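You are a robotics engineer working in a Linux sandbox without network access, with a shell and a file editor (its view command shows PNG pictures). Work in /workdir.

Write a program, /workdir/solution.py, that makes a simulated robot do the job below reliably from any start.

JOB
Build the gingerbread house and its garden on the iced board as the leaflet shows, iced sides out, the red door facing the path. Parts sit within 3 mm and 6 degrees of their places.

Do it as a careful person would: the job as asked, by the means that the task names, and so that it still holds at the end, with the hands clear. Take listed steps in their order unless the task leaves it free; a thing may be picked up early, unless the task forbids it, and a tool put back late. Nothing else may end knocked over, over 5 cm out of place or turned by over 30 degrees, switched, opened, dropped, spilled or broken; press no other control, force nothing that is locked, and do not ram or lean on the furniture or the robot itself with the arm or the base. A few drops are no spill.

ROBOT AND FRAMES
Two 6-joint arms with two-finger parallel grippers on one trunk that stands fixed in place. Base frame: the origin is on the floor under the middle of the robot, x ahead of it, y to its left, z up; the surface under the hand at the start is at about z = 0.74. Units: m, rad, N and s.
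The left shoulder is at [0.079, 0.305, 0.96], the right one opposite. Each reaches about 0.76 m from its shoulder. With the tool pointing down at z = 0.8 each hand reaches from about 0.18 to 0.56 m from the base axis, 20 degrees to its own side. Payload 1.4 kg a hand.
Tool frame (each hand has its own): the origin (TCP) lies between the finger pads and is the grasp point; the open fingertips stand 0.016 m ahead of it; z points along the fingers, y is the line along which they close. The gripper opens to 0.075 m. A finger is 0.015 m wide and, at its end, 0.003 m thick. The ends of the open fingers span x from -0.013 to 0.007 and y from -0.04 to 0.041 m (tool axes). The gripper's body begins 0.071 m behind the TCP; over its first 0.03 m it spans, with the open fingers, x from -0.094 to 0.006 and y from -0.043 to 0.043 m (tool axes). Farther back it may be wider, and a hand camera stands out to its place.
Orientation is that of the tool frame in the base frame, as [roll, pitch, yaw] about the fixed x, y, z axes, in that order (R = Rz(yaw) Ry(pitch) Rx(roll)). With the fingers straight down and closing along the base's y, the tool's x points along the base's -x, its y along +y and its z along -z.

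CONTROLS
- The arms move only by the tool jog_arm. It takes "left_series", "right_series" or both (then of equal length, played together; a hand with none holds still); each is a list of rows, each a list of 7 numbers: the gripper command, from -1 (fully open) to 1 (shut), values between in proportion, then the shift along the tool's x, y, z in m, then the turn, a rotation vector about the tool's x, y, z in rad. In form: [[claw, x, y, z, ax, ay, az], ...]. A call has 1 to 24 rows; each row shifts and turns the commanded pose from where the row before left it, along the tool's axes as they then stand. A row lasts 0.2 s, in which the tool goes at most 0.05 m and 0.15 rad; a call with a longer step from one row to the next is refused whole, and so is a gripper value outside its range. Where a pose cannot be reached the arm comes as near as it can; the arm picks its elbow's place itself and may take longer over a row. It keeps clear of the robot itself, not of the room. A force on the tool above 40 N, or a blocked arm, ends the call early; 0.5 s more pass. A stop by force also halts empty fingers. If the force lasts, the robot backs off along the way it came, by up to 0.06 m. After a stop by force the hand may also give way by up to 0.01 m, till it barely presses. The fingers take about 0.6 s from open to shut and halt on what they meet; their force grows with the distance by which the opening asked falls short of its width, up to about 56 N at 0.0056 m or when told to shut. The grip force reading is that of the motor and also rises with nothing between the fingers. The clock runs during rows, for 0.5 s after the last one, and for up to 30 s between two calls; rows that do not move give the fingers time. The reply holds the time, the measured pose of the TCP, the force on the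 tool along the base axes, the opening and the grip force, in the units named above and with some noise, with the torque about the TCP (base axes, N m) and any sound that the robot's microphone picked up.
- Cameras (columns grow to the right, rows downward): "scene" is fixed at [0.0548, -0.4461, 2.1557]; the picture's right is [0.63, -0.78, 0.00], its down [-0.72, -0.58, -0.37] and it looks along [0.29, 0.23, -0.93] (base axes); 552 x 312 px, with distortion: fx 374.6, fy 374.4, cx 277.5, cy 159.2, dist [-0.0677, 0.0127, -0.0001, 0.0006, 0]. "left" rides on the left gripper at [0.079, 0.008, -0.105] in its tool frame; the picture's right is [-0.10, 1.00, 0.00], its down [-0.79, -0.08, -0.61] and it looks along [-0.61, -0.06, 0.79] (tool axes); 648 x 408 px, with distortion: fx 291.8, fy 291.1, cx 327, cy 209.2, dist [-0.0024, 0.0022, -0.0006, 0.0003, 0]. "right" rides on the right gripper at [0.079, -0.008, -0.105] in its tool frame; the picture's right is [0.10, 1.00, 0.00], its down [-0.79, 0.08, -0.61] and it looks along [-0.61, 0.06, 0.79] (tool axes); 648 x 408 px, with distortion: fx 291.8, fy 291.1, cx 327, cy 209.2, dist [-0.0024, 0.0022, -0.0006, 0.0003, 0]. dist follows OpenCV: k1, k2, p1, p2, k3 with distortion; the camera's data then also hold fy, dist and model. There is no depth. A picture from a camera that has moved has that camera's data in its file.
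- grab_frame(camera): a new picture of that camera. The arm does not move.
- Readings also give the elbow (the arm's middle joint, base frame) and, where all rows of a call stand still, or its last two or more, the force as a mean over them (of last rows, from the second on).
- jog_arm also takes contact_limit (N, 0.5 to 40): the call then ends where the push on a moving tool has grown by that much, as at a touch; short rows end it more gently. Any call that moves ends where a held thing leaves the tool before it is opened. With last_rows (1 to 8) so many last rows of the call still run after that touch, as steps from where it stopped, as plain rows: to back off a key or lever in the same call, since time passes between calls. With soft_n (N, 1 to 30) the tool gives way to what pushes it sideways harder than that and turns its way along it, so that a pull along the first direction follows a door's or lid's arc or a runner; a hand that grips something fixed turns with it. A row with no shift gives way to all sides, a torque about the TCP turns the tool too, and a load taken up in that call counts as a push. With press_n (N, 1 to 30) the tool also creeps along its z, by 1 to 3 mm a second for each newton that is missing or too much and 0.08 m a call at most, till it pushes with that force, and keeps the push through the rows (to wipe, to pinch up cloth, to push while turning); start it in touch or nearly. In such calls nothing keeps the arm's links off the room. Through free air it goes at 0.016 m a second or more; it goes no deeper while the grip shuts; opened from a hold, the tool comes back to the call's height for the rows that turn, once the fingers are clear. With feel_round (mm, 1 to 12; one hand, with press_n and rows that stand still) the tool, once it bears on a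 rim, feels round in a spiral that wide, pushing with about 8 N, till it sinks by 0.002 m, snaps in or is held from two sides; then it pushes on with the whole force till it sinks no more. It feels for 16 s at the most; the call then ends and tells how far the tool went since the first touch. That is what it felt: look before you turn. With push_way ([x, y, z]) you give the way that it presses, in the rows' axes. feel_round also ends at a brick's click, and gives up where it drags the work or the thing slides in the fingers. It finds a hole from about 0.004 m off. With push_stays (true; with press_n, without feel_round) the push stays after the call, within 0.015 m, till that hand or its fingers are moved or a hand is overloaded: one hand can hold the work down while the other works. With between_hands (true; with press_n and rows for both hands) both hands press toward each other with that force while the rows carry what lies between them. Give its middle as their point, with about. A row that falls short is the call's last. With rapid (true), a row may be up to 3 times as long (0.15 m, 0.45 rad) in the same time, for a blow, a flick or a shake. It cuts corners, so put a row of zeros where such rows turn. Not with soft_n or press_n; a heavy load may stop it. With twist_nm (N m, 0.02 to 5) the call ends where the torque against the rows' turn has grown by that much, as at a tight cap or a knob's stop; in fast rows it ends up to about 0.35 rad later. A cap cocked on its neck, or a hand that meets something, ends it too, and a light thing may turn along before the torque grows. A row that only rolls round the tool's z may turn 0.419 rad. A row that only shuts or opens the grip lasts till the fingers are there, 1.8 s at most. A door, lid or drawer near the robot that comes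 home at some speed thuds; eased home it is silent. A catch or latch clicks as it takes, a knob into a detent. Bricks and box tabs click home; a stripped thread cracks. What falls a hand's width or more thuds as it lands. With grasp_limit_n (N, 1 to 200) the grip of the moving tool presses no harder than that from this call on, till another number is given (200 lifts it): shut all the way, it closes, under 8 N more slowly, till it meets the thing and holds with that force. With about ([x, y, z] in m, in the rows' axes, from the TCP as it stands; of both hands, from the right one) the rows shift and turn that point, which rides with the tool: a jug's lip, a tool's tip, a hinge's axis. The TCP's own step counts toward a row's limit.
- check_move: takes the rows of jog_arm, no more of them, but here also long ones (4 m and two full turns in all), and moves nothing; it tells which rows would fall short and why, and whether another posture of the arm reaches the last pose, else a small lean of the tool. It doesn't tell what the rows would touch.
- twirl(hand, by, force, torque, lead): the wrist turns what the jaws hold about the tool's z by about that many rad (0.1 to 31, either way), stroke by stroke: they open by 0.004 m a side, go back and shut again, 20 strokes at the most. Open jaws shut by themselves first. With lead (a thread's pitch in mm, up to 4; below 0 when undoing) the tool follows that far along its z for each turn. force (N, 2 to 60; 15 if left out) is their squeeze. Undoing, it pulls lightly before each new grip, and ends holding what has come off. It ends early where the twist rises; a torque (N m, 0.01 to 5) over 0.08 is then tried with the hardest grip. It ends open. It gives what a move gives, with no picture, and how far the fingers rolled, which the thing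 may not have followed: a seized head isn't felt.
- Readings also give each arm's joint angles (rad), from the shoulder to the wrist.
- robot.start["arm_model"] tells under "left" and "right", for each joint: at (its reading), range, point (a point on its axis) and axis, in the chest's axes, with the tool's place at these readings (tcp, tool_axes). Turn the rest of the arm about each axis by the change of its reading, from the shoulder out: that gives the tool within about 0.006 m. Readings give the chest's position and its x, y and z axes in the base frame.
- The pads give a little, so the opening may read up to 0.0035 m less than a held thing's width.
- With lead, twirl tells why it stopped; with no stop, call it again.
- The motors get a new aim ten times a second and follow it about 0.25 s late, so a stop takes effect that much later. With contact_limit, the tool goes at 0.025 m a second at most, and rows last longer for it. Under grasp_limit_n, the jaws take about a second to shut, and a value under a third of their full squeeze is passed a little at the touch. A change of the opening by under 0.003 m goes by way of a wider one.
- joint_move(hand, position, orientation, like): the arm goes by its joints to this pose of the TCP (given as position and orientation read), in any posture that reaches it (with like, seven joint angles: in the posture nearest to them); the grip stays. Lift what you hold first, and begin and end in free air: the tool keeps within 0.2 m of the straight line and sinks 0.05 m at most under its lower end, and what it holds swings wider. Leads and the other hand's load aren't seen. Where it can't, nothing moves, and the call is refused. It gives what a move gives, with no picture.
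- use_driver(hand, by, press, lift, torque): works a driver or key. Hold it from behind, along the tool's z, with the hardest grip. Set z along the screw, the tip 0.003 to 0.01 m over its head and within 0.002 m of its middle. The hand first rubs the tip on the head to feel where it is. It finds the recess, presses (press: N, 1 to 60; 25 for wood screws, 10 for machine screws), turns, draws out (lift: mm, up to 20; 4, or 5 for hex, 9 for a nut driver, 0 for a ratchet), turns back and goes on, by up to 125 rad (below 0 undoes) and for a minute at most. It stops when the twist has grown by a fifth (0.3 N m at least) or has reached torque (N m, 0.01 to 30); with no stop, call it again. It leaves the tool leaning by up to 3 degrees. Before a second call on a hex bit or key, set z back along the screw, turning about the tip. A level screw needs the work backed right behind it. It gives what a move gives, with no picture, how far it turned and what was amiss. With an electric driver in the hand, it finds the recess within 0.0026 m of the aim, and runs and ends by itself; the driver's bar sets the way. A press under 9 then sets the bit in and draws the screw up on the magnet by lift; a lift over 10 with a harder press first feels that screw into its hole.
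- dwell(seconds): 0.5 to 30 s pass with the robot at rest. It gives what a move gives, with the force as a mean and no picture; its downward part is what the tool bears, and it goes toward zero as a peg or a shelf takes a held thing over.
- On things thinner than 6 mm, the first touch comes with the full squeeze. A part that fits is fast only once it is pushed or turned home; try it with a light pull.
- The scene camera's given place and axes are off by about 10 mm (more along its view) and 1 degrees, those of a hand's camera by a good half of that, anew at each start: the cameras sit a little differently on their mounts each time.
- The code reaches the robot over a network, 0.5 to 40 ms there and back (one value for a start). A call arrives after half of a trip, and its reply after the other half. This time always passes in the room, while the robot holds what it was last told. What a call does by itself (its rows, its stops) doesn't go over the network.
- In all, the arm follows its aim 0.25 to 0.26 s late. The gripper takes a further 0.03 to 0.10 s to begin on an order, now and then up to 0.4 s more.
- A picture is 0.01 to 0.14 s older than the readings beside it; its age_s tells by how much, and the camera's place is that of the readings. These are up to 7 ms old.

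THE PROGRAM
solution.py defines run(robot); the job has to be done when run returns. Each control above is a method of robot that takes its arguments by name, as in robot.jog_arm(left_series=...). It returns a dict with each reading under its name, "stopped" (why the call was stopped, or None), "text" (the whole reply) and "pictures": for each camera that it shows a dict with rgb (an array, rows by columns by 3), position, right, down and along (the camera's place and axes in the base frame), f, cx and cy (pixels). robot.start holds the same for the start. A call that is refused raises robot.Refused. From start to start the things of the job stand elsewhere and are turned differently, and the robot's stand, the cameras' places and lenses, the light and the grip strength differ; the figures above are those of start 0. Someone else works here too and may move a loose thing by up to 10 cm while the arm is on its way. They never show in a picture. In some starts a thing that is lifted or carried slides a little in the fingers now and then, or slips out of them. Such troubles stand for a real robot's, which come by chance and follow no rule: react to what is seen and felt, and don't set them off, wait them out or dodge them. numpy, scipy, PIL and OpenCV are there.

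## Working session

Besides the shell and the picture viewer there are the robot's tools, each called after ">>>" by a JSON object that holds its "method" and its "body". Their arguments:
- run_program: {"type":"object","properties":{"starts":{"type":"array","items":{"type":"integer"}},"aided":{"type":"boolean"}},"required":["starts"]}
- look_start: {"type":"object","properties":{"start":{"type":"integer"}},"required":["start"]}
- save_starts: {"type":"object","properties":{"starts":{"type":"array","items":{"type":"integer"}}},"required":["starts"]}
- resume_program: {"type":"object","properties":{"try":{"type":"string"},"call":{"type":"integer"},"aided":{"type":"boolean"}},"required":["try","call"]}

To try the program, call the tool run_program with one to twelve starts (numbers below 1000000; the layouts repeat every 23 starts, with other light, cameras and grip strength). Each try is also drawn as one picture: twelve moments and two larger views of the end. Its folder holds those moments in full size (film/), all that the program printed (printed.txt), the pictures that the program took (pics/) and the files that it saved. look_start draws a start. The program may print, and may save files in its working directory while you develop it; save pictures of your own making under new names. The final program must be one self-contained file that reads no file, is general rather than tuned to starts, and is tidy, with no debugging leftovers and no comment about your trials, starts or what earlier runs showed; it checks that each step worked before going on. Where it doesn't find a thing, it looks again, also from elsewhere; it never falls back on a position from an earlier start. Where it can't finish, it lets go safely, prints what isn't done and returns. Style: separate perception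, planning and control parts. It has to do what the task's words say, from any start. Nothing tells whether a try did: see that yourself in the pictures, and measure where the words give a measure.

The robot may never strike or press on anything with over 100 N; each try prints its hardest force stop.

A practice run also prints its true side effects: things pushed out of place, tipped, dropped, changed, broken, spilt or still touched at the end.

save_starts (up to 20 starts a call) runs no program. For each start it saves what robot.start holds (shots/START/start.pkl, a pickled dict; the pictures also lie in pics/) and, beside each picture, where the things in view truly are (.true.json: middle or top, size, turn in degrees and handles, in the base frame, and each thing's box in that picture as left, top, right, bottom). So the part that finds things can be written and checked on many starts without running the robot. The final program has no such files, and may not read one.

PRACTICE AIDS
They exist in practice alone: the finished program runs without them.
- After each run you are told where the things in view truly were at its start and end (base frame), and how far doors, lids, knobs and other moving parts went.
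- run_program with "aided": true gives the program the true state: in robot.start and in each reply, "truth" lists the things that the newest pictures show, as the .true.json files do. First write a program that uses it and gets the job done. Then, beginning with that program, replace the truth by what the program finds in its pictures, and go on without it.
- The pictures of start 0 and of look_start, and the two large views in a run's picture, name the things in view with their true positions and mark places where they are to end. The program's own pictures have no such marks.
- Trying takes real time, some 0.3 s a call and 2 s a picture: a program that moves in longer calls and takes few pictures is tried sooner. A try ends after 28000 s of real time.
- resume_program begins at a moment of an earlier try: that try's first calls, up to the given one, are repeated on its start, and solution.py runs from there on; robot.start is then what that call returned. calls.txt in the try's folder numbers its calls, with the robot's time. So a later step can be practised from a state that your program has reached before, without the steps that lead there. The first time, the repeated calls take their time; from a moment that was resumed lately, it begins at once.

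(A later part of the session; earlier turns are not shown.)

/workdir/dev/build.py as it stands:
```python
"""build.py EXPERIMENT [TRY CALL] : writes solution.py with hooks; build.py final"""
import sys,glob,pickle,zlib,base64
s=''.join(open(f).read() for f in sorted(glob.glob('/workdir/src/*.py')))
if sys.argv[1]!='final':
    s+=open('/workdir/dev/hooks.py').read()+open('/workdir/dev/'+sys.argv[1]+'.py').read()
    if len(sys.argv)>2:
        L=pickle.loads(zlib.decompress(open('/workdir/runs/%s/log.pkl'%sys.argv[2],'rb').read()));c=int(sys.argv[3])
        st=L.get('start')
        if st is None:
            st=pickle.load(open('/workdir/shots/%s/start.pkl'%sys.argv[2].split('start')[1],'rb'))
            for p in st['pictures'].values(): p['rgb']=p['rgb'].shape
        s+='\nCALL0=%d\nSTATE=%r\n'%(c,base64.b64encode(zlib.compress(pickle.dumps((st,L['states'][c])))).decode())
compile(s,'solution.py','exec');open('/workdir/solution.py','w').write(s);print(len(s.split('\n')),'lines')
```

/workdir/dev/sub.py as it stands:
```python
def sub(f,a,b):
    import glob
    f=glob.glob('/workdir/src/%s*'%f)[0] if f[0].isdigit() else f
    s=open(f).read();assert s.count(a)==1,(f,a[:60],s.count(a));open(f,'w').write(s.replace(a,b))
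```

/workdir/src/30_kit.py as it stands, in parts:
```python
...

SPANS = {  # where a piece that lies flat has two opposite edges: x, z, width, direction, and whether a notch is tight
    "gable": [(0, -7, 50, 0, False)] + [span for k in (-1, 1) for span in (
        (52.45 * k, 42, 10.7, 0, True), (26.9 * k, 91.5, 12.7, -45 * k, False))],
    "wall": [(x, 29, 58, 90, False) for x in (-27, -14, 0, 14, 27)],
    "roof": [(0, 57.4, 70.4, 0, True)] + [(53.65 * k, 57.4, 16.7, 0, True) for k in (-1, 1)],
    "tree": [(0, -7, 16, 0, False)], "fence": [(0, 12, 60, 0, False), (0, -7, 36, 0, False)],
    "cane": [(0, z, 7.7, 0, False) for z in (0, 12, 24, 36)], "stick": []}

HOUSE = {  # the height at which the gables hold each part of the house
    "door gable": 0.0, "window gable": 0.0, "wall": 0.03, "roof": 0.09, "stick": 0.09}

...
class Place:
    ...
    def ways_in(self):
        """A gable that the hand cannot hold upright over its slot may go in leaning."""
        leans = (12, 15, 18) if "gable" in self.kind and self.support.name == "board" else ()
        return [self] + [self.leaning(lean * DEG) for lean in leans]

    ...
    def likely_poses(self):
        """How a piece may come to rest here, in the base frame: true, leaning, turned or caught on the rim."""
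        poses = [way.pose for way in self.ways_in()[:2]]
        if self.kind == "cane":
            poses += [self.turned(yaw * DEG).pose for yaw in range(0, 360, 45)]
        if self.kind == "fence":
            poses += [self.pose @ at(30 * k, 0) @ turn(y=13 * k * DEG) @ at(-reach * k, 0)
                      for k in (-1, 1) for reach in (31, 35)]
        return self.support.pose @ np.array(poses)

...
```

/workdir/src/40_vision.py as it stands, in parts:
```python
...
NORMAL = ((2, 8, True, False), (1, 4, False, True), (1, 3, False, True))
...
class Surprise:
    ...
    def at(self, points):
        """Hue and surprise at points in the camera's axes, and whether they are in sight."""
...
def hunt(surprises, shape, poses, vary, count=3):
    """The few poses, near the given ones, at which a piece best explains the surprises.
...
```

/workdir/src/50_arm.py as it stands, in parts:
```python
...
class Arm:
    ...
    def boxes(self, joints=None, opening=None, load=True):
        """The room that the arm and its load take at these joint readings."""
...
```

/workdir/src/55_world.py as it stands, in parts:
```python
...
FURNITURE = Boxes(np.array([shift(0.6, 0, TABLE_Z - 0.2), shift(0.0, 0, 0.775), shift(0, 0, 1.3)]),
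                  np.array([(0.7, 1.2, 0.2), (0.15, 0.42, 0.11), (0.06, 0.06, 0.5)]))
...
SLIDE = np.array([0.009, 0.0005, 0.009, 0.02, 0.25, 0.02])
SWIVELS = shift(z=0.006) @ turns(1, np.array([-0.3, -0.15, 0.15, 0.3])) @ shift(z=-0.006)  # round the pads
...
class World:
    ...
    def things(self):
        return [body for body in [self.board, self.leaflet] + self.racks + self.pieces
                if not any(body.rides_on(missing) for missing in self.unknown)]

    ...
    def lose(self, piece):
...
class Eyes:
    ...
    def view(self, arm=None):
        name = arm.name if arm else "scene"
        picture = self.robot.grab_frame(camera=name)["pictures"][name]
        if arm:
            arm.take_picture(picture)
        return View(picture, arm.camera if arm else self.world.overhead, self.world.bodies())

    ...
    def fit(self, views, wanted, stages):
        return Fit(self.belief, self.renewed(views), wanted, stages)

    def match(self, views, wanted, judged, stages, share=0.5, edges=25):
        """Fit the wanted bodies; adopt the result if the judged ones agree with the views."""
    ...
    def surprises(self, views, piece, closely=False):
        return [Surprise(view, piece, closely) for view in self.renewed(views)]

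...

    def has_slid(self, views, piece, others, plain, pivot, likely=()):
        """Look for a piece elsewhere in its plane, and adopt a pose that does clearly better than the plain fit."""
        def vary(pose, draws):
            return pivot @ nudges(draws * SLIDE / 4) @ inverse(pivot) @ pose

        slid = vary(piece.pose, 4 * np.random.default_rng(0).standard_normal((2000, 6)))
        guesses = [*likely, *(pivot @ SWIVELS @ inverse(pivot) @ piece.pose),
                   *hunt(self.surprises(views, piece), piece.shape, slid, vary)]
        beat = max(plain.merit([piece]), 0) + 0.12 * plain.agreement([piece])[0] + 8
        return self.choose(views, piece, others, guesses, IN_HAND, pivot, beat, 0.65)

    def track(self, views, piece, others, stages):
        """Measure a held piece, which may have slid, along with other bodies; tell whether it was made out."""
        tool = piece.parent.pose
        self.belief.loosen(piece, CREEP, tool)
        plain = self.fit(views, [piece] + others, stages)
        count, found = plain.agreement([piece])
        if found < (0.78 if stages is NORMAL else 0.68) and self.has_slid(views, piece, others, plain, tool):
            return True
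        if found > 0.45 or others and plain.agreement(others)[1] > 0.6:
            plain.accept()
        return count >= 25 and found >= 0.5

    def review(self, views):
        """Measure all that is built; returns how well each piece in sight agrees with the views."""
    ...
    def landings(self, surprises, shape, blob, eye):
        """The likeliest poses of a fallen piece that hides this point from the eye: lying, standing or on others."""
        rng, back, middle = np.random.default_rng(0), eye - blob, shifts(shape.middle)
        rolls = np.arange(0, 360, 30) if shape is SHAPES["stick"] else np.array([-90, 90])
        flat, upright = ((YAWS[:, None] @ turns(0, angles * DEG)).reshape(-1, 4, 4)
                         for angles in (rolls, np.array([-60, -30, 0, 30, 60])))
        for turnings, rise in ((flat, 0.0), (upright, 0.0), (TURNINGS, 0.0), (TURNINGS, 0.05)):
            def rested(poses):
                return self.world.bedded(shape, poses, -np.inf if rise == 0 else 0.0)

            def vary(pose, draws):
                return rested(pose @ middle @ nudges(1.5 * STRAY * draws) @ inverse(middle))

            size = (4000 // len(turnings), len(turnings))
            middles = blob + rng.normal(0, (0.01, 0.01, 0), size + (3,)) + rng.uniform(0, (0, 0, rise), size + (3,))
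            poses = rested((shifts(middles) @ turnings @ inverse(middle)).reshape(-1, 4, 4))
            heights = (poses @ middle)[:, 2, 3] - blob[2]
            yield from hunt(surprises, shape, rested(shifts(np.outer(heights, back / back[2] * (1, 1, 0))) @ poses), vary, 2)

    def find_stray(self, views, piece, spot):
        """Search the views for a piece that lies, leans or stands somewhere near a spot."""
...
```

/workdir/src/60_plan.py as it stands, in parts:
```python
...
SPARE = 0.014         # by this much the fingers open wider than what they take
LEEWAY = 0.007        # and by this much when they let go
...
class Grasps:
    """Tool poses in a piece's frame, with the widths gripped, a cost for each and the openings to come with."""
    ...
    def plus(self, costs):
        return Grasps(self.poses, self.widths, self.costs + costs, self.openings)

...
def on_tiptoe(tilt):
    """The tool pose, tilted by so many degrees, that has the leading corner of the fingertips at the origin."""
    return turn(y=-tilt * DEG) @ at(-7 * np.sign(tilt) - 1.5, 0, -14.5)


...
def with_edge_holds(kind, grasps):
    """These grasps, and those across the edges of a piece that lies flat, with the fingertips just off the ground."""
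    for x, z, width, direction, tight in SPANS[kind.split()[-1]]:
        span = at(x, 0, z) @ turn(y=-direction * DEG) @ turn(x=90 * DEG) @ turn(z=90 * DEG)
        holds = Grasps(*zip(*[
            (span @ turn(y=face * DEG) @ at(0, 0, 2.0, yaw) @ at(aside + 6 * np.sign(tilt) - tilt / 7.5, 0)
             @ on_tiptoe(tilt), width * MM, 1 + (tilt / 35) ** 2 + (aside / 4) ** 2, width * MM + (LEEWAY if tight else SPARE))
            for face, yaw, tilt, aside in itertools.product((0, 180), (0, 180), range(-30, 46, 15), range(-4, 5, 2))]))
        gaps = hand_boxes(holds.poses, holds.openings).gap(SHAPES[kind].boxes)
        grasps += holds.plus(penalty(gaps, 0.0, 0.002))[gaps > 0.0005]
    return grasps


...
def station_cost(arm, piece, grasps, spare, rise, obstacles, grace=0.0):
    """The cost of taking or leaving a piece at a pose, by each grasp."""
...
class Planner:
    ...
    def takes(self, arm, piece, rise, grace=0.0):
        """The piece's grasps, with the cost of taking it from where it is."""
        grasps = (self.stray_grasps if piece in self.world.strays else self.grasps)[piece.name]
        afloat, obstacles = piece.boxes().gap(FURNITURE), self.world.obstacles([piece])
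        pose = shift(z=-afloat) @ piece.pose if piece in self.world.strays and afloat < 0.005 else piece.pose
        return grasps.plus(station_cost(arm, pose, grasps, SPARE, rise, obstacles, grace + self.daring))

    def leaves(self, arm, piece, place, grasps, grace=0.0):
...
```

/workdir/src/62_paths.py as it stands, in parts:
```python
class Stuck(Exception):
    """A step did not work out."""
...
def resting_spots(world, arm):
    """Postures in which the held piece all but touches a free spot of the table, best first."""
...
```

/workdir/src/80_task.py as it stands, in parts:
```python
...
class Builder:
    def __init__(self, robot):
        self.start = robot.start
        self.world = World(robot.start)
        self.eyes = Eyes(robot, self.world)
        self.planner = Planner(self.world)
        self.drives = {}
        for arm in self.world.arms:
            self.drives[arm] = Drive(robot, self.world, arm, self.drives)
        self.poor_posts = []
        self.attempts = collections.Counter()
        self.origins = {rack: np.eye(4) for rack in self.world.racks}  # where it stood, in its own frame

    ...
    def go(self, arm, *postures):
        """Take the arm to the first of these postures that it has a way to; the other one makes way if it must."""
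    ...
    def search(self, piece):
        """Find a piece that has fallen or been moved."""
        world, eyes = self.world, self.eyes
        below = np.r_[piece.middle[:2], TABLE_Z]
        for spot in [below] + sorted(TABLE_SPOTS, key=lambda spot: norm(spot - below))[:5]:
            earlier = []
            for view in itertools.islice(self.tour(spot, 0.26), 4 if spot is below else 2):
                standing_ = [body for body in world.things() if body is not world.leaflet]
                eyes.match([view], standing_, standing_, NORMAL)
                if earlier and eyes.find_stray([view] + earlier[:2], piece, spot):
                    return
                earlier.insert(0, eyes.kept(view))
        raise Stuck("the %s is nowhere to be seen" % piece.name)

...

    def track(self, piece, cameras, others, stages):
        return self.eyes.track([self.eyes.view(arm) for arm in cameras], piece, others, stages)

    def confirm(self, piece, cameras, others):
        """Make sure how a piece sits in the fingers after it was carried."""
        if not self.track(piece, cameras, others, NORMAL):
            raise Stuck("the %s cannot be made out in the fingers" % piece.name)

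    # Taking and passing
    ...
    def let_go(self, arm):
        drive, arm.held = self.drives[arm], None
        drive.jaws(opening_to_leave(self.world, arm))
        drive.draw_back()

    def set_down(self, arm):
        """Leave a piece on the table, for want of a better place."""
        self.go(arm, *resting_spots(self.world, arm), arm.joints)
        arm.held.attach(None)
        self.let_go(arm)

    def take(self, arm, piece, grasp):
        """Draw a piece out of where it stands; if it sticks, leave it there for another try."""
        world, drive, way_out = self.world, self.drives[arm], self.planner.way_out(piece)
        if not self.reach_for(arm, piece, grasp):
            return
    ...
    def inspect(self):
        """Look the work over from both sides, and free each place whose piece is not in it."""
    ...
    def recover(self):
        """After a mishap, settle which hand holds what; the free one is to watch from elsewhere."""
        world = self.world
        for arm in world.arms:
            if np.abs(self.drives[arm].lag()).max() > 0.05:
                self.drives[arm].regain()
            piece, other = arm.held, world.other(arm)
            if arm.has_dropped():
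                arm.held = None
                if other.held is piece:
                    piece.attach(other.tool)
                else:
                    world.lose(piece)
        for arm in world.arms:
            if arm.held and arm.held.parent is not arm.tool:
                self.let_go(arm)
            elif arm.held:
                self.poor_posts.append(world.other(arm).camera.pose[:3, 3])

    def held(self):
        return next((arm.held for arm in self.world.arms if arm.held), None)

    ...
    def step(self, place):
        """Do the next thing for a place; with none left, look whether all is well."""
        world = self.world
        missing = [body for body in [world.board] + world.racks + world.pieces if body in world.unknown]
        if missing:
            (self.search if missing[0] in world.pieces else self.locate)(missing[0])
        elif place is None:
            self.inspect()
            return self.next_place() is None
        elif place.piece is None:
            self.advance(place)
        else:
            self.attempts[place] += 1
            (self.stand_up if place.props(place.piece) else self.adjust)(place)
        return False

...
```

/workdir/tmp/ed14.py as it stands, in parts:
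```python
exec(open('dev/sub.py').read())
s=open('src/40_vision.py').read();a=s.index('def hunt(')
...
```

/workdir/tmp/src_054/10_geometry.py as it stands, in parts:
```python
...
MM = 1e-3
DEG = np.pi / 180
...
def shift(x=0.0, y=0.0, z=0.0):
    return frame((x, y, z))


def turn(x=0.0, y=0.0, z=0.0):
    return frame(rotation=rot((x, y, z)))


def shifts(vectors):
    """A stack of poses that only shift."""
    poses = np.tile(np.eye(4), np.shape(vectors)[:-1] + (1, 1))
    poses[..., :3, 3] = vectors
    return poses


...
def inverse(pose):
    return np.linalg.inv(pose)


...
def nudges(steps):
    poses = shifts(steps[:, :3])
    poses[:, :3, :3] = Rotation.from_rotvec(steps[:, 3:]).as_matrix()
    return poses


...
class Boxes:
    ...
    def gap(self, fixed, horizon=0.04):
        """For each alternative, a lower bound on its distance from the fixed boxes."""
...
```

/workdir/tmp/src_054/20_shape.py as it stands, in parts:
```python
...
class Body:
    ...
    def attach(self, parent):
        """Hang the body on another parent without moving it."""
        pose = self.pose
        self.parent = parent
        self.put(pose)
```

```bash
cd /workdir; sed -n '/^class Surprise/,$p' src/40_vision.py; cat src/62_paths.py
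```

```text
class Surprise:
    """What a view shows that the model does not explain, for finding a piece by its colours."""

    SPREAD = 0.16

    def __init__(self, view, piece, closely):
        view, shrink = view.but(bodies=[body for body in view.bodies if body is not piece]), 1 if closely else 2
        drawing, photo = Drawing(view, shrink), view.shrunk(shrink)
        model = drawing.paint(photo, True)
        seen, expected = (hues(cv2.GaussianBlur(p, (0, 0), 1.0) / drawing.gain) for p in (photo, model))
        surprise = cv2.erode(self.distance(seen, expected).clip(0, 2.5), np.ones((3, 3)))
        if closely:
            printed = np.array([body.name == "leaflet" for body in view.bodies] + [False])
            surprise = np.maximum(surprise, stray_edges(photo, model))
            surprise[printed[drawing.bodies[drawing.faces[::2, ::2]]]] = 0
        self.rays, nearness = drawing.rays()
        self.fields = np.dstack([seen, surprise, nearness]).astype(np.float32)
        self.to_camera, self.lens = inverse(view.camera.pose), drawing.lens.astype(np.float32)

    def distance(self, hue, other):
        return np.sum((hue - other) ** 2, axis=-1) / self.SPREAD ** 2

    def at(self, points):
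        """Hue and surprise at points in the camera's axes, and whether they are in sight."""
        depth = np.maximum(points[..., 2], NEAR)
        u, v = ((points[..., k] / depth * self.lens[k] + self.lens[2 + k] + 0.5).astype(np.int32) for k in (0, 1))
        height, width = self.fields.shape[:2]
        fields = self.fields[v.clip(0, height - 1), u.clip(0, width - 1)]
        in_sight = (u >= 0) & (u < width) & (v >= 0) & (v < height) & (fields[..., 4] * (depth - 0.006) < 1)
        return fields[..., :3], fields[..., 3], in_sight & (depth > 0.04)

    def blobs(self, shape, spot, count=2):
        """Points on the known things, behind the largest surprises near a spot in the colours of a piece."""
        hue, surprise, nearness = np.split(self.fields, (3, 4), axis=2)
        points = apply(inverse(self.to_camera), self.rays / np.maximum(nearness, 0.8))
        likely = np.exp(-np.sum(((points - spot) / (0.13, 0.13, 0.09)) ** 2, axis=2))
        unlike = np.min([self.distance(hue, own) for own in patches(shape)[2][::8]], axis=0)
        weights = likely * (likely > 0.02) * np.maximum(surprise[..., 0] - unlike - 0.3, 0) ** 2
        chosen = np.flatnonzero(weights)
        if len(chosen) == 0:
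            return []
        points, weights = points.reshape(-1, 3)[chosen], weights.ravel()[chosen]
        seeds, radius, found = points[::len(points) // 300 + 1], 0.5 * np.ptp(shape.corners, axis=0).max(), []
        near = np.linalg.norm(seeds[:, None] - points, axis=2) < radius
        while len(found) < count and weights.any():
            members = near[np.argmax(near @ weights)]
            found.append(np.average(points[members], axis=0, weights=weights[members] + 1e-9))
            weights = weights * ~members
        return found

    def score(self, shape, poses):
        """For each pose, how much of the surprise a piece there would explain."""
        middles, areas, lit, shaded = patches(shape)
        poses, scores = (self.to_camera @ poses).astype(np.float32), []
        areas = areas * np.sum(poses[0, :3, 3] ** 2)
        for part in np.array_split(poses, len(poses) // 300 + 1):
            axes = part[:, :3, :3].transpose(0, 2, 1)
            points = middles @ axes + part[:, None, :3, 3]
            facing = np.maximum(-np.sum((areas @ axes) * points, axis=2), 0) / np.sum(points ** 2, axis=2) ** 1.5
            hue, surprise, in_sight = self.at(points)
            unlike = np.minimum(self.distance(hue, lit), self.distance(hue, shaded) + 0.2)
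            scores.append(np.sum(facing * in_sight * (surprise - unlike.clip(0, 4)), axis=1))
        return np.concatenate(scores)


def hunt(surprises, shape, poses, vary, count=3):
    """The few poses, near the given ones, at which a piece best explains the surprises.

    vary turns a pose and draws of unit spread into poses round it."""
    rng = np.random.default_rng(0)
    for scale, keep in ((1.0, 24), (0.6, 12), (0.35, 6), (0.2, count), (0, count)):
        scores = sum(surprise.score(shape, poses) for surprise in surprises)
        corners, best = poses[:, :3, :3] @ shape.corners.T + poses[:, :3, 3:], []
        while len(best) < keep and np.isfinite(scores).any():
            best.append(scores.argmax())
            scores[np.abs(corners - corners[best[-1]]).max(axis=(1, 2)) < 0.008] = -np.inf
        if scale:
            draws = np.r_[np.zeros((1, 6)), scale * rng.standard_normal((60, 6))]
            poses = np.concatenate([vary(pose, draws) for pose in poses[best]])
    return poses[best]


class Stuck(Exception):
    """A step did not work out."""


REST = np.array([-0.25, -0.3, 1.5, 1.45, np.pi / 2, -0.25])
HAND_SPOTS = np.array([(0, 0, 0.03, 1), (0.09, 0, -0.11, 1), (-0.09, 0, -0.08, 1)])


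def detours(arm, joints):
    """Postures near the given one, from which the hand has more room."""
    tool = arm.frames(joints)[-1]
    inward = (arm.foot - tool)[:3, 3] * (1, 1, 0)
    up, back, inward = np.array([0, 0, 1.0]), -tool[:3, 2], inward / norm(inward)
    aside = np.cross(up, inward)
    steps = [0.04 * up, 0.04 * back, 0.09 * up, 0.09 * back, 0.06 * up + 0.03 * inward,
             0.13 * up + 0.07 * inward, 0.06 * up + 0.1 * inward, 0.07 * (up + back), 0.15 * up,
             0.07 * up + 0.04 * (inward + aside), 0.07 * up + 0.04 * (inward - aside),
             0.02 * up + 0.05 * inward, 0.03 * (up + inward + aside), 0.03 * (up + inward - aside)]
    postures = arm.solve(shifts(np.array(steps)) @ tool)
    return list(postures[margin(postures) > min(margin(joints) - 0.02, 0.03)])


def look_out(world, arm, tool, support):
    """A posture over a tool pose, high enough to miss these things even if they were moved."""
    top = max(apply(body.pose, body.shape.corners)[:, 2].max() for body in world.on(support))
    layer = Boxes(shift(0.5, 0, top - 0.2)[None], np.array([(0.6, 1.0, 0.2)]))
    joints = arm.solve(tool)
    postures = np.array([joints] + detours(arm, joints))
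    moved = np.linalg.norm(arm.frames(postures)[-1][:, :3, 3] - tool[:3, 3], axis=1)
    merit = (np.minimum(arm.boxes(postures).gap(layer), 0.012) - 0.05 * moved
             + np.minimum(arm.boxes(postures).gap(world.obstacles()), 0.015)
             + 0.1 * np.minimum(margin(postures), 0.05))
    return postures[merit.argmax()]


def joint_line(a, b, step):
    return np.linspace(a, b, int(np.abs(b - a).max() / step) + 2)


def find_path(world, arm, goal, least_gap=0.003):
    """Postures to pass on the way to the goal, with as little time near things as can be; or None."""
    obstacles, ends = world.around(arm), np.array([arm.joints, goal])
    end_gaps, end_points = arm.boxes(ends).gap(obstacles), arm.frames(ends)[-1][:, :3, 3]
    leaving, arriving = ([tuple(posture) for posture in [end] + detours(arm, end)] for end in ends)
    halfways = [REST, (ends[0] + REST) / 2, (goal + REST) / 2] + [np.r_[end[0], REST[1:5], goal[5]] for end in ends]

    @functools.lru_cache(maxsize=None)
    def risk(a, b):
        line = joint_line(np.array(a), np.array(b), 0.035)
        gaps, tools = arm.boxes(line).gap(obstacles), arm.frames(line)[-1]
        travelled = np.linalg.norm(tools[:, None, :3, 3] - end_points, axis=2)
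        wanted = np.minimum((end_gaps - 0.3 * np.abs(end_gaps) + 0.05 * travelled).min(axis=1), 0.008)
        if np.any(gaps < np.minimum(wanted, least_gap)):
            return np.inf
        steps = np.linalg.norm(np.diff(tools[:, :3] @ HAND_SPOTS.T, axis=0), axis=1).max(axis=1)
        danger = 60 * (np.exp(-np.maximum(gaps, 0) / 0.008) - np.exp(-5))
        if arm.held:
            danger += 0.4 * height_cost(tools)
        return steps @ (danger[1:] + danger[:-1]) + 20 * np.any(gaps < wanted)

    trails = []
    for first, last, halfway in itertools.product(leaving, arriving, [None] + halfways):
        trail = [first, last] if halfway is None else [first, tuple(halfway), last]
        length = np.abs(np.diff([leaving[0]] + trail + [arriving[0]], axis=0)).max(axis=1)
        trails.append((risk(leaving[0], first) + risk(last, arriving[0]) + np.sum(length + 0.1 * (length > 0)), trail))
    least, best = np.inf, None
    for cost, trail in sorted(trails):
        if cost + 0.2 >= least:
            break
        for a, b in zip(trail, trail[1:]):
            cost += risk(a, b) if cost < least else 0
        if cost < least:
            least, best = cost, [np.array(posture) for posture in trail + [arriving[0]]]
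    return best


def looking_at(arm, point, distances, off_centre):
    """Tool poses from which the hand's camera sees a point past the fingers."""
    draws = np.random.default_rng(0).uniform(-1, 1, (6, 4000))
    azimuth, height, below, aside, roll = (np.array([0, 39, 11, 0, 0])[:, None] + draws[:5] * np.array(
        [180, 31, 0.5 * off_centre, off_centre, 60])[:, None]) * DEG
    distance = np.interp(draws[5], (-1, 1), distances)
    level = frame(rotation=[[0, 0, 1], [1, 0, 0], [0, 1, 0]])
    cameras = (shifts(point) @ turns(2, azimuth) @ turns(1, height) @ level
               @ shifts(np.outer(distance, (0, 0, -1))) @ turns(2, roll) @ turns(0, -below) @ turns(1, aside))
    return cameras @ inverse(arm.camera.local)


def overviews(world, arm, spot, distance, count=3):
    """Easy postures, high over the table, from which the hand sees a spot from different sides."""
    tools = looking_at(arm, spot, (distance, distance + 0.09), 8)
    postures = arm.solve(tools)
    eyes = (tools @ arm.camera.local)[:, :3, 3]
    rank = (0.3 * np.abs(postures - REST).sum(axis=1) - np.minimum(margin(postures), 0.4)
            + 3 * np.linalg.norm(eyes - spot, axis=1))
    rank[(tools[:, 2, 3] < 0.92) | (margin(postures) < 0.05)] = np.inf
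    able = np.flatnonzero(np.isfinite(rank))
    if len(able):
        rank[able[arm.boxes(postures[able]).gap(world.obstacles()) < 0.02]] = np.inf
    chosen = []
    while len(chosen) < count and np.isfinite(rank).any():
        chosen.append(rank.argmin())
        rank[np.linalg.norm(eyes - eyes[chosen[-1]], axis=1) < 0.12] = np.inf
    return list(postures[chosen])


def sharpness(world, arm, piece, reference):
    """What the arm's picture would tell of the piece's pose relative to the reference bodies."""
    edges = Edges(arm.sight.but(bodies=world.bodies()), [piece] + reference, 2)
    spreads = [np.linalg.inv(4 * edges.information(bodies, piece.pose) + np.diag(np.repeat(sigma, 3) ** -2.0))
               for bodies, sigma in (([piece], (0.01, 0.1)), (reference, (0.002, 0.005)))]
    return np.linalg.inv(spreads[0] + spreads[1] * bool(reference))


def viewpoint(world, arm, piece, reference, spots, keep_out, known, avoid):
    """Postures from which the arm sees where the given spots of a piece are, best first."""
    point = apply(piece.pose, spots.mean(axis=0))
    postures = np.r_[arm.joints[None], arm.solve(looking_at(arm, point, (0.16, 0.36), 22))]
    postures = postures[margin(postures) > 0.1]
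    gaps = np.minimum(arm.boxes(postures).gap(world.obstacles()), arm.boxes(postures).gap(keep_out) - 0.01)
    postures = postures[gaps > 0.02]
    eyes = (arm.frames(postures)[-1] @ arm.camera.local)[:, :3, 3]
    effort = 0.1 * np.abs(postures - arm.joints).max(axis=1) + 0.1 / margin(postures)
    effort[np.all(postures == arm.joints, axis=1)] = 0
    for eye in avoid:
        effort += 5 * (np.linalg.norm(eyes - eye, axis=1) < 0.07)
    levers = np.vstack([np.c_[np.eye(3), np.cross(np.eye(3), spot).T] for spot in spots])

    def blur(information):
        return np.sqrt(np.trace(levers @ np.linalg.inv(information) @ levers.T) / len(spots))

    rank, choices = effort + 4 * np.linalg.norm(eyes - point, axis=1), []
    for _ in range(min(36, len(postures))):
        index = rank.argmin()
        with arm.supposed(postures[index]):
            remaining = blur(known + sharpness(world, arm, piece, reference))
        if remaining < 0.85 * blur(known):
            choices.append((remaining * (1 + 0.4 * effort[index]), index))
        rank += 1.2 * np.exp(-np.sum((eyes - eyes[index]) ** 2, axis=1) / 0.05 ** 2)
    return [postures[index] for _, index in sorted(choices)]


def resting_spots(world, arm):
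    """Postures in which the held piece all but touches a free spot of the table, best first."""
    spots = np.array([(x, y * arm.side, 0) for x in (0.27, 0.33, 0.4) for y in (0.05, 0.15, 0.25, 0.35, 0.5)])
    tools = (shifts(spots)[:, None] @ TURNINGS[TURNINGS[:, 2, 2] < -0.4]).reshape(-1, 4, 4)
    poses = tools @ arm.held.local
    tools[:, 2, 3] = TABLE_Z + 0.005 - (poses[:, 2, :3] @ arm.held.shape.corners.T + poses[:, 2, 3:]).min(axis=1)
    postures = arm.solve(tools)
    postures = postures[margin(postures) > 0.1]
    things = Boxes.join([body.boxes() for body in world.things() if body is not arm.held])
    gaps = np.minimum(arm.boxes(postures).gap(things), 4 * arm.boxes(postures, load=False).gap(FURNITURE))
    return postures[np.argsort(-gaps)[:3]]


def opening_to_leave(world, arm):
    """The opening at which the fingers are drawn back with the most room to all sides."""
    obstacles = world.around(arm)
    openings = np.minimum(arm.width + np.array([LEEWAY, 0.01, 0.014, 0.018, 0.024, 0.03]), FULL_OPENING)
    tools = arm.tool.pose @ shifts(np.outer(np.linspace(0, STAND_OFF, 6), (0, 0, -1)))
    gaps = [finger_boxes(tools, opening).gap(obstacles, 0.012) for opening in openings]
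    return openings[np.argmax(np.min(gaps, axis=1) + 0.3 * np.mean(gaps, axis=1))]
```

```bash
cd /workdir; cat > tmp/e1.py <<'EOF'
exec(open('dev/sub.py').read())
sub('30','''SPANS = {  # where a piece that lies flat has two opposite edges: x, z, width, direction, and whether a notch is tight
    "gable": [(0, -7, 50, 0, False)] + [span for k in (-1, 1) for span in (
        (52.45 * k, 42, 10.7, 0, True), (26.9 * k, 91.5, 12.7, -45 * k, False))],
    "wall": [(x, 29, 58, 90, False) for x in (-27, -14, 0, 14, 27)],
    "roof": [(0, 57.4, 70.4, 0, True)] + [(53.65 * k, 57.4, 16.7, 0, True) for k in (-1, 1)],
    "tree": [(0, -7, 16, 0, False)], "fence": [(0, 12, 60, 0, False), (0, -7, 36, 0, False)],
    "cane": [(0, z, 7.7, 0, False) for z in (0, 12, 24, 36)], "stick": []}
''','''SPANS = {  # where a piece that lies flat has two opposite edges: x, z, width, direction, and whether a notch is tight
    **dict.fromkeys(("door gable", "window gable"), [(0, -7, 50, 0, False)] + [span for k in (-1, 1) for span in (
        (52.45 * k, 42, 10.7, 0, True), (26.9 * k, 91.5, 12.7, -45 * k, False))]),
    "wall": [(x, 29, 58, 90, False) for x in (-27, -14, 0, 14, 27)],
    "roof": [(53.65 * k, 57.4, 16.7, 0, True) for k in (-1, 1)],
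    "tall tree": [(0, -7, 16, 0, False), (0, 1, 52.8, 0, False), (0, 29.5, 40.2, 0, False)],
    "small tree": [(0, -7, 16, 0, False), (0, 1, 41.4, 0, False), (0, 22, 31.8, 0, False)],
    "fence": [(0, 12, 60, 0, False), (0, -7, 36, 0, False)],
    "cane": [(0, z, 7.7, 0, False) for z in (0, 12, 24, 36)], "stick": []}
''')
sub('30','''        poses = [way.pose for way in self.ways_in()[:2]]
''','''        poses = [way.pose for way in self.ways_in()[:2]]
        if "gable" in self.kind:
            poses += [self.pose @ turn(x=lean * DEG) for lean in (-5, 5)]
''')
sub('60','''    for x, z, width, direction, tight in SPANS[kind.split()[-1]]:
        span = at(x, 0, z) @ turn(y=-direction * DEG) @ turn(x=90 * DEG) @ turn(z=90 * DEG)
        holds = Grasps(*zip(*[
            (span @ turn(y=face * DEG) @ at(0, 0, 2.0, yaw) @ at(aside + 6 * np.sign(tilt) - tilt / 7.5, 0)
             @ on_tiptoe(tilt), width * MM, 1 + (tilt / 35) ** 2 + (aside / 4) ** 2, width * MM + (LEEWAY if tight else SPARE))
''','''    for x, z, width, direction, tight in SPANS[kind]:
        span = at(x, 0, z) @ turn(y=-direction * DEG) @ turn(x=90 * DEG) @ turn(z=90 * DEG)
        opening = width * MM + (LEEWAY if tight else SPARE)
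        holds = Grasps(*zip(*[
            (span @ turn(y=face * DEG) @ at(0, 0, 2.0, yaw) @ at(aside + 6 * np.sign(tilt) - tilt / 7.5, 0)
             @ on_tiptoe(tilt), width * MM, 1 + (tilt / 35) ** 2 + (aside / 4) ** 2, opening)
''')
sub('60','''        grasps = (self.stray_grasps if piece in self.world.strays else self.grasps)[piece.name]
        afloat, obstacles = piece.boxes().gap(FURNITURE), self.world.obstacles([piece])
        pose = shift(z=-afloat) @ piece.pose if piece in self.world.strays and afloat < 0.005 else piece.pose
        return grasps.plus(station_cost(arm, pose, grasps, SPARE, rise, obstacles, grace + self.daring))
''','''        world, grasps, pose = self.world, self.grasps[piece.name], piece.pose
        if piece in world.strays:
            grasps, bedded = self.stray_grasps[piece.name], world.bedded(piece.shape, pose[None])[0]
            pose = bedded if abs(bedded[2, 3] - pose[2, 3]) < 0.005 else pose
        return grasps.plus(station_cost(arm, pose, grasps, SPARE, rise, world.obstacles([piece]), grace + self.daring))
''')
sub('55','''            yield from hunt(surprises, shape, rested(shifts(np.outer(heights, back / back[2] * (1, 1, 0))) @ poses), vary, 2)
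''','''            poses = rested(shifts(np.outer(heights, back / back[2] * (1, 1, 0))) @ poses)
            yield from hunt(surprises, shape, poses, vary, 2)
''')
sub('55','''    def has_slid(self, views, piece, others, plain, pivot, likely=()):
        """Look for a piece elsewhere in its plane, and adopt a pose that does clearly better than the plain fit."""
        def vary(pose, draws):
            return pivot @ nudges(draws * SLIDE / 4) @ inverse(pivot) @ pose

        slid = vary(piece.pose, 4 * np.random.default_rng(0).standard_normal((2000, 6)))
        guesses = [*likely, *(pivot @ SWIVELS @ inverse(pivot) @ piece.pose),
                   *hunt(self.surprises(views, piece), piece.shape, slid, vary)]
''','''    def has_slid(self, views, piece, others, plain, pivot, likely=(), possible=()):
        """Look for a piece elsewhere in its plane, and adopt a pose that does clearly better than the plain fit."""
        def vary(pose, draws):
            return pivot @ nudges(draws * SLIDE / 4) @ inverse(pivot) @ pose

        slid = np.array([*vary(piece.pose, 4 * np.random.default_rng(0).standard_normal((2000, 6))), *possible])
        guesses = [*likely, *(pivot @ SWIVELS @ inverse(pivot) @ piece.pose),
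                   *hunt(self.surprises(views, piece), piece.shape, slid, vary)]
''')
sub('55','''    def track(self, views, piece, others, stages):
        """Measure a held piece, which may have slid, along with other bodies; tell whether it was made out."""
''','''    def track(self, views, piece, others, stages, possible=()):
        """Measure a held piece, which may have slid, along with other bodies; tell whether it was made out."""
''')
sub('55','''        if found < (0.78 if stages is NORMAL else 0.68) and self.has_slid(views, piece, others, plain, tool):
            return True
''','''        doubtful = found < (0.78 if stages is NORMAL else 0.68)
        if doubtful and self.has_slid(views, piece, others, plain, tool, (), possible if found < 0.5 else ()):
            return True
''')
sub('80','''    def track(self, piece, cameras, others, stages):
        return self.eyes.track([self.eyes.view(arm) for arm in cameras], piece, others, stages)

    def confirm(self, piece, cameras, others):
        """Make sure how a piece sits in the fingers after it was carried."""
        if not self.track(piece, cameras, others, NORMAL):
            raise Stuck("the %s cannot be made out in the fingers" % piece.name)
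''','''    def track(self, piece, cameras, others, stages, possible=()):
        return self.eyes.track([self.eyes.view(arm) for arm in cameras], piece, others, stages, possible)

    def confirm(self, piece, cameras, others):
        """Make sure how a piece sits in the fingers after it was carried, however far it may have slid."""
        possible = piece.parent.pose @ np.linalg.inv(self.planner.grasps[piece.name].poses)
        self.doubts = 0 if self.track(piece, cameras, others, NORMAL, possible) else self.doubts + 1
        if self.doubts:
            raise Stuck("the %s cannot be made out in the fingers" % piece.name)
''')
sub('80','''        self.poor_posts = []
''','''        self.poor_posts = []
        self.doubts = 0  # how often in a row the piece in the hand was not made out
''')
sub('80','''        self.go(arm, *resting_spots(self.world, arm), arm.joints)
        arm.held.attach(None)
        self.let_go(arm)
''','''        self.go(arm, *resting_spots(self.world, arm), arm.joints)
        piece, self.doubts = arm.held, 0
        piece.attach(None)
        try:
            self.let_go(arm)
        finally:
            self.world.lose(piece)
''')
sub('80','''            if arm.held and arm.held.parent is not arm.tool:
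                self.let_go(arm)
''','''            if arm.held and arm.held.parent is not arm.tool:
                self.let_go(arm)
            elif arm.held and self.doubts > 2:
                self.set_down(arm)
''')
sub('80','''                standing_ = [body for body in world.things() if body is not world.leaflet]
                eyes.match([view], standing_, standing_, NORMAL)
                if earlier and eyes.find_stray([view] + earlier[:2], piece, spot):
                    return
''','''                standing_ = [body for body in world.things() if body is not world.leaflet]
                eyes.match([view], standing_, standing_, NORMAL)
                eyes.review([view])
                if earlier and eyes.find_stray([view] + earlier[:2], piece, spot):
                    return self.inspect()
''')
sub('80','''        missing = [body for body in [world.board] + world.racks + world.pieces if body in world.unknown]
''','''        missing = sorted((body for body in world.unknown if body is not world.leaflet),
                         key=lambda body: body in world.pieces)
''')
EOF
python3 tmp/e1.py; cat dev/x1.py; cat dev/hooks.py | head -120; cat tmp/u9.py
```

```text
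def main(B):
    if STATE: B.survey=lambda:None
    B.build();B.tidy_up()
VERBOSE=0

# ---- development hooks (not part of the final program) ----
import pickle,time,zlib,base64,traceback
np.set_printoptions(precision=2,suppress=True,linewidth=190)
class Spy:
    def __init__(s,robot):
        s.robot=robot;s.start=robot.start;s.Refused=robot.Refused;s.n=0;s.log=[];s.truth=robot.start.get('truth');s.pics=0;s.t=0;s.limit=2700
    def __getattr__(s,name):
        f=getattr(s.robot,name)
        def call(**kw):
            if time.time()-T0>s.limit: raise SystemError('time cap')
            s.n+=1;r=f(**kw)
            if r.get('truth'): s.truth=r['truth']
            s.t=r.get('time',s.t)
            k={a:b for a,b in r.items() if a!='pictures'}
            k['pictures']={c:{a:b for a,b in p.items() if a!='rgb'} for c,p in (r.get('pictures') or {}).items()}
            for c,p in (r.get('pictures') or {}).items(): p['call']=s.n+CALL0;p['cam']=c;s.pics+=1
            s.log.append((name,kw,k))
            if r.get('stopped'): print('  !! call',s.n+CALL0,'STOPPED',r['stopped'])
            for line in r.get('text','').split('\n'):
                if any(w in line.lower() for w in ('sound','heard','thud','click','crack','short','reach','clear')) and name!='check_move': print('  !! call',s.n+CALL0,line[:300])
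            return r
        return call
CALL0=0;SPY=None;B=None;FITS=[];STATES={}
def all_bodies(W): return [W.overhead,W.board,W.leaflet]+W.racks+W.pieces+[b for a in W.arms for b in [a.tool,a.camera]+a.fingers]
def get_state(B):
    W=B.world;L=all_bodies(W);T=L+[a.flaws for a in W.arms];ix=lambda b:None if b is None else T.index(b)
    plain=lambda o:{k:copy.deepcopy(v) for k,v in vars(o).items() if isinstance(v,(np.ndarray,float,int,bool,np.floating))}
    return dict(bodies=[(b.local.copy(),ix(b.parent)) for b in L],unknown=[ix(b) for b in W.unknown],strays=[ix(b) for b in W.strays],slots=[(ix(t),r) for t,r in W.belief.slots.items()],cov=W.belief.covariance.copy(),
      arms=[(plain(a),a.flaws.values.copy(),ix(a.held),plain(B.drives[a])) for a in W.arms],places=[ix(p.piece) for p in W.places])
def set_state(B,S):
    W=B.world;L=all_bodies(W);T=L+[a.flaws for a in W.arms];at_=lambda i:None if i is None else T[i]
    for b,(l,p) in zip(L,S['bodies']): b.local=l.copy();b.parent=at_(p)
    W.unknown=[T[i] for i in S['unknown']];W.strays={T[i] for i in S.get('strays',[])};W.belief.slots={T[i]:r for i,r in S['slots']};W.belief.covariance=S['cov'].copy()
    for a,(p,f,h,d) in zip(W.arms,S['arms']): vars(a).update(copy.deepcopy(p));a.flaws.values=f.copy();a.held=at_(h);vars(B.drives[a]).update(copy.deepcopy(d))
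    for p,i in zip(W.places,S['places']): p.piece=at_(i)
def mark(tag='',quiet=False):
    STATES[SPY.n+CALL0]=get_state(B)
    if not quiet: print('== call %d t=%.0f real=%.0f %s'%(SPY.n+CALL0,SPY.t,time.time()-T0,tag),flush=True)
_V=View.__init__
def _vi(s,picture,camera,bodies): _V(s,picture,camera,bodies);s.call=(picture.get('call',0),camera.name.split()[0])
View.__init__=_vi
_F=Fit.__init__;STAGE={ROUGH:'R',NORMAL:'N',FINE:'F'}
def _fi(s,belief,views,wanted,stages=NORMAL):
    L=all_bodies(B.world) if B else None
    if B: S=get_state(B);S['cov']=S['cov'][np.triu_indices(len(S['cov']))].astype(np.float32)
    if B: FITS.append(dict(state=S,views=[v.call for v in views],wanted=[L.index(b) for b in wanted],stages=stages))
    _F(s,belief,views,wanted,stages)
    if not B: return
    ag=['%s %d/%.2f'%(b.name,*s.agreement([b])) for b in wanted if s.agreement([b])[0]>10]
    mv=['%s %.1f/%.0f'%(b.name,norm(p[:3])*1e3,norm(p[3:])*1e3) for b,p in zip(s.free,s.step.reshape(-1,6)) if norm(p[:3])>7e-4 or norm(p[3:])>0.012]
    LAST[0]=('   fit%d %s %s: %s | %s'%(len(FITS)-1,STAGE.get(stages,'?'),' '.join('%d%s'%(c,n[0]) for c,n in FITS[-1]['views']),', '.join(ag),', '.join(mv)))
    if VERBOSE: print(LAST[0])
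Fit.__init__=_fi
LAST=[''];_M=Eyes.match
def _ma(s,*a,**k):
    r=_M(s,*a,**k)
    if not r: print('   REJECTED' if VERBOSE else 'REJ'+LAST[0])
    return r
Eyes.match=_ma
_G=Drive.glide
def _gl(s,*goals,**k):
    goal=goals[-1];e0=goal[:3,3]-s.arm.tool.pose[:3,3];q0=s.arm.joints;want=s.arm.solve(goal)-s.arm.solve(s.arm.tool.pose)
    r=_G(s,*goals,**k);e=s.arm.tool.pose[:3,3]-goal[:3,3]
    if SEAT[0] and k.get('pace')==0.004: _note(B,'peck',SEAT[0].misses())
    if VERBOSE>1: print('   glide%d %s by %s left %s rot %.0f | dq %s miss %s'%(SPY.n+CALL0,s.arm.name[0],np.round(e0*1e3,1),np.round(e*1e3,1),norm(offset(goal,s.arm.tool.pose)[3:])*1e3,np.round(want*1e3).astype(int),np.round((s.arm.joints-q0-want)*1e3).astype(int)))
    return r
Drive.glide=_gl
def _note(s,word,m):
    arm=next((a for a in s.world.arms if a.held),None)
    c=m.mean(axis=0)*1e3;d=(m[-1]-m[0])*500
    print(' %s%s(%.1f %.1f %.1f%s)'%(word[0] if word!='placed' else word,SPY.n+CALL0 if word!='hover' else '',*c,'' if norm(d)<.5 else ' ~%.1f'%norm(d)),end='\n' if word=='placed' else '' if word!='peck' else 'F%.0f'%norm(SPY.log[-1][2][arm.name+'_force']))
_ME=Builder.measure
def _me(s,seating): _ME(s,seating);_note(s,'seen',seating.misses())
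Builder.measure=_me
_LO=Builder.lower;SEAT=[None]
def _lo(s,seating,f):
    SEAT[0]=seating
    try: return _LO(s,seating,f)
    finally: SEAT[0]=None
Builder.lower=_lo
_CK=Builder.check
def _ck(s,place,c):
    piece=place.piece;_CK(s,place,c);_note(s,'placed',place.miss(piece)[None])
Builder.check=_ck
_PLAN=Builder.plan
def _plan(s,place): s.route=_PLAN(s,place);return s.route
Builder.plan=_plan
_P=Drive.pinch
def _pi(s,w,f):
    r=_P(s,w,f)
    if not r or w>0.007 and not f or not (8<s.arm.squeeze<60 if f else 3.2<s.arm.squeeze<11): print('   %d pinch %s %.1f -> %.1f mm %.1f N'%(SPY.n+CALL0,s.arm.name,w*1e3,s.arm.opening*1e3,s.arm.squeeze))
    return r
Drive.pinch=_pi
def _wrap(name):
    f=getattr(Builder,name)
    def g(s,*a):
        if name in('take','hand_over','insert'): print(' > %s%s %.1f %s'%(name,'' if s.route.place in s.world.places else ' VIA',s.route.cost,' '.join(desc(*h) for h in s.route.holds[(name!='take'):3 if name=='take' else 2])))
        else: print(' > %d %s %s'%(SPY.n+CALL0,name,a[0].name if a else ''),np.round(offset(a[0].pose,a[1])*1e3) if name=='shove' else '')
        try: return f(s,*a)
        finally: mark('',True)
    setattr(Builder,name,g)
for _n in ('take','hand_over','insert','search','locate','inspect','adjust','shove','stand_up','set_down'): _wrap(_n)
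_EI=Builder.ease_in
def _ei(s,seating): print(' EASE',end='');_EI(s,seating)
Builder.ease_in=_ei
_T=Eyes.track
def _tr(s,views,piece,*a):
    l0=piece.local;n=len(FITS);r=_T(s,views,piece,*a);d=offset(inverse(l0),inverse(piece.local))*1e3
    if not r: print('   TRACK FAILED',LAST[0])
    elif norm(d[:3])>3 or norm(d[3:])>60: print('   SLID fit%d'%n,np.round(d).astype(int))
    return r
Eyes.track=_tr
_CH=Builder.inspect
def _ch(s):
    had=[p for p in s.world.places if p.piece];_CH(s)
    print('   misses',' '.join('%s(%.1f %.1f %.1f)'%(p.name,*p.miss(p.piece)*1e3) for p in s.world.places if p.piece))
    for p in had:
        if not p.piece: print('   UNPLACED',p.name,LAST[0])
Builder.inspect=_ch
exec(open('/workdir/dev/replay.py').read())
CS=(('057_start0',133,'stick'),('057_start2',232,'roof'),('057_start8',38,'cane'),('057_start9',36,'small tree'),('057_start9',160,'stick'),('057_start10',181,'stick'),('057_start11',82,'tall tree'),('057_start8',218,'window gable'))
for run,call,name in CS:
    R=Replay(run);R.at(call);W=R.W;P=R.B.planner;p=next(q for q in W.strays if q.name==name)
    place=next(q for q in W.places if q.kind==name)
    gaps=[p.boxes().gap(b) for b in [FURNITURE]+[s.boxes() for s in [W.board]+W.racks]]
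    out=[]
    for arm,g in P.first_holds(p):
        G=P.stray_grasps[name];up=(p.pose@G.poses)[:,2,2]<-0.5
        out.append('%s reach %d take %d %.1f'%(arm.name,(np.isfinite(posture_cost(arm,p.pose@G.poses))&up).sum(),np.isfinite(g.costs).sum(),g.costs.min()))
    print(run,name,np.round(p.middle,3),'gap %.1f'%(min(gaps)*1e3),out,'route %.1f'%P.route(p,place,P.first_holds(p)).cost,flush=True)
```

```bash
cd /workdir; python3 dev/build.py x11 && time python3 tmp/u9.py
```

```text
3413 lines
057_start0 stick [0.527 0.059 0.735] gap -15.0 ['left reach 276 take 0 inf', 'right reach 179 take 0 inf'] route inf
057_start2 roof [0.312 0.15  0.743] gap 0.4 ['left reach 4 take 0 inf', 'right reach 2 take 0 inf'] route inf
057_start8 cane [ 0.397 -0.348  0.754] gap -15.8 ['left reach 5 take 0 inf', 'right reach 147 take 0 inf'] route inf
057_start9 small tree [ 0.566 -0.189  0.744] gap -1.5 ['left reach 0 take 0 inf', 'right reach 35 take 6 103.3'] route 109.3
057_start9 stick [0.562 0.014 0.772] gap -3.3 ['left reach 489 take 0 inf', 'right reach 215 take 1 14.9'] route 15.0
057_start10 stick [ 0.585 -0.058  0.757] gap -22.3 ['left reach 301 take 0 inf', 'right reach 218 take 0 inf'] route inf
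057_start11 tall tree [ 0.49  -0.137  0.756] gap -2.3 ['left reach 16 take 1 13.5', 'right reach 96 take 44 1.4'] route 2.2
057_start8 window gable [0.562 0.329 0.756] gap 0.6 ['left reach 32 take 13 3.0', 'right reach 0 take 0 inf'] route 8.0
real	0m39.894s
user	0m39.588s
sys	0m0.330s
```

```bash
cd /workdir; cat dev/replay.py; grep -l "cannot be made out" runs/057*/notes.txt; grep -h -m2 -B3 "cannot be made out" runs/057*/notes.txt | cut -c1-220
```

```text
"""Offline: restore a run's fit and draw it.  exec(open('dev/replay.py').read()); R=Replay('025')"""
exec(open('/workdir/dev/lib.py').read())
sys.path.insert(0,'/workdir/dev')
import zlib
from pic import pics_of
_h=open('/workdir/dev/hooks.py').read()
exec(_h[_h.index('def all_bodies'):_h.index('def mark')])
_PL=[]
class Replay:
    def __init__(s,run):
        s.dir,s.L,s.P=pics_of(run);st=copy.deepcopy(s.L['start'])
        for c,p in st['pictures'].items():
            f=s.dir+'/pics/000_%s.png'%c
            p['rgb']=cv2.imread(f)[:,:,::-1].copy() if _g.glob(f) else np.zeros(p['rgb'],np.uint8)
        class R: start=st
        s.B=Builder(R);s.W=s.B.world
    def reply(s,call): return s.L['log'][call-1-s.L['call0']][2]
    def view(s,call,cam=None):
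        W=s.W
        if call==0:
            cam=cam or 'scene';p=s.B.start['pictures'][cam]
        else:
            name,kw,k=s.L['log'][call-1-s.L['call0']];cam=kw['camera']
            p=dict(k['pictures'][cam],rgb=cv2.imread(s.P[call])[:,:,::-1].copy())
        return View(p,{'scene':W.overhead,'left':W.arms[0].camera,'right':W.arms[1].camera}[cam],W.bodies())
    def at(s,call): set_state(s.B,s.L['states'][call])
    def before_fit(s,i):
        f=s.L['fits'][i];S=dict(f['state']);c=S['cov']
        if c.ndim==1:
            n=int((np.sqrt(8*len(c)+1)-1)/2);M=np.zeros((n,n));M[np.triu_indices(n)]=c;S['cov']=M+M.T-np.diag(M.diagonal())
        set_state(s.B,S);L=all_bodies(s.W)
        return [s.view(*v) for v in f['views']],[L[k] for k in f['wanted']],f['stages']
    def fit(s,i):
        V,wanted,stages=s.before_fit(i);F=Fit(s.W.belief,V,wanted,stages);F.accept();return F
def crop(I,box,scale=1):
    x0,y0,x1,y1=[int(v*scale) for v in box];return I[y0:y1,x0:x1]
def photo(v):
    I=np.clip(v.photo,0,255).astype(np.uint8)[:,:,::-1];return np.ascontiguousarray(I[::-1,::-1] if v.size[0]>600 else I)
def outline(v,s=4,bodies=None):
    """photo enlarged, with the model's face borders"""
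    w=v.but(lens=scaled_lens(v.lens,s/2),size=(v.size[0]*s//2,v.size[1]*s//2));D=Drawing(w,1);F=D.faces
    I=cv2.resize(np.clip(v.photo,0,255).astype(np.uint8)[:,:,::-1],None,fx=s,fy=s,interpolation=cv2.INTER_CUBIC)
    key=D.bodies[F]*100+D.paints[F]
    e=np.zeros(F.shape,bool);e[1:]|=key[1:]!=key[:-1];e[:,1:]|=key[:,1:]!=key[:,:-1]
    I[e]=(0.4*I[e]+0.6*np.array([255,255,0])).astype(np.uint8)
    return np.ascontiguousarray(I[::-1,::-1]) if v.size[0]>600 else I
runs/057_start11/notes.txt
runs/057_start2/notes.txt
runs/057_start6/notes.txt
runs/057_start8/notes.txt
 > take 6.0 r(w8 -5,11 z+10+0+3 y+0+10+0 c1.4) l(w8 7,60 z-3+0-10 y+0-10+0 c0.3)
 > hand_over 4.6 l(w8 7,60 z-3+0-10 y+0-10+0 c0.3)
   TRACK FAILED    fit364 N 192l: cane 61/0.02, left finger 178/0.83, left finger 168/1.00, right finger 116/0.83, right finger 78/0.91 | left hand 1.1/2, right hand 1.5/2, cane 0.3/26
Trying again: the cane cannot be made out in the fingers.
 > hand_over 5.0 l(w8 7,60 z-3+0-10 y+0+10+0 c0.7)
   TRACK FAILED    fit372 N 196l: left finger 168/0.93, left finger 58/0.91, right finger 38/0.89, right finger 19/0.89 | 
Trying again: the cane cannot be made out in the fingers.
--

DROP call 190 tall tree from [ 0.46 -0.01  0.85]
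   TRACK FAILED    fit156 N 193r 194l: tall tree 182/0.23, board 915/0.94, wall 567/0.93, fence 341/0.78 | left hand 2.7/4, right hand 1.6/3, tall tree 0.7/29
Trying again: the tall tree cannot be made out in the fingers.
 > insert 0.2 
   TRACK FAILED    fit164 N 196r 197l: tall tree 103/0.20, board 893/0.95, wall 523/0.96, fence 364/0.77 | left hand 1.0/3
Trying again: the tall tree cannot be made out in the fingers.
--

DROP call 272 door gable from [0.5  0.01 0.86]
   TRACK FAILED    fit271 N 275l 276r: door gable 502/0.09, board 1323/0.96, small tree 199/0.81, cane 371/0.85 | left hand 1.2/4, right hand 2.2/4, door gable 2.6/12, small tree 1.2/65
Trying again: the door gable cannot be made out in the fingers.
 > insert 0.1 
   TRACK FAILED    fit279 N 278l 279r: door gable 632/0.15, board 996/0.85, small tree 256/0.86, cane 331/0.85 | right hand 1.6/3, door gable 1.7/7, small tree 0.5/13
Trying again: the door gable cannot be made out in the fingers.
--

DROP call 102 door gable from [ 0.49 -0.    0.87]
   TRACK FAILED    fit251 N 105l 106r: door gable 599/0.15, board 1297/0.95, small tree 216/0.98 | right hand 2.5/6, door gable 0.7/3
Trying again: the door gable cannot be made out in the fingers.
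 > insert 0.2 
   TRACK FAILED    fit259 N 109l 110r: door gable 445/0.17, board 1573/0.96, small tree 369/0.99 | right hand 1.2/6, door gable 3.1/11
Trying again: the door gable cannot be made out in the fingers.
```

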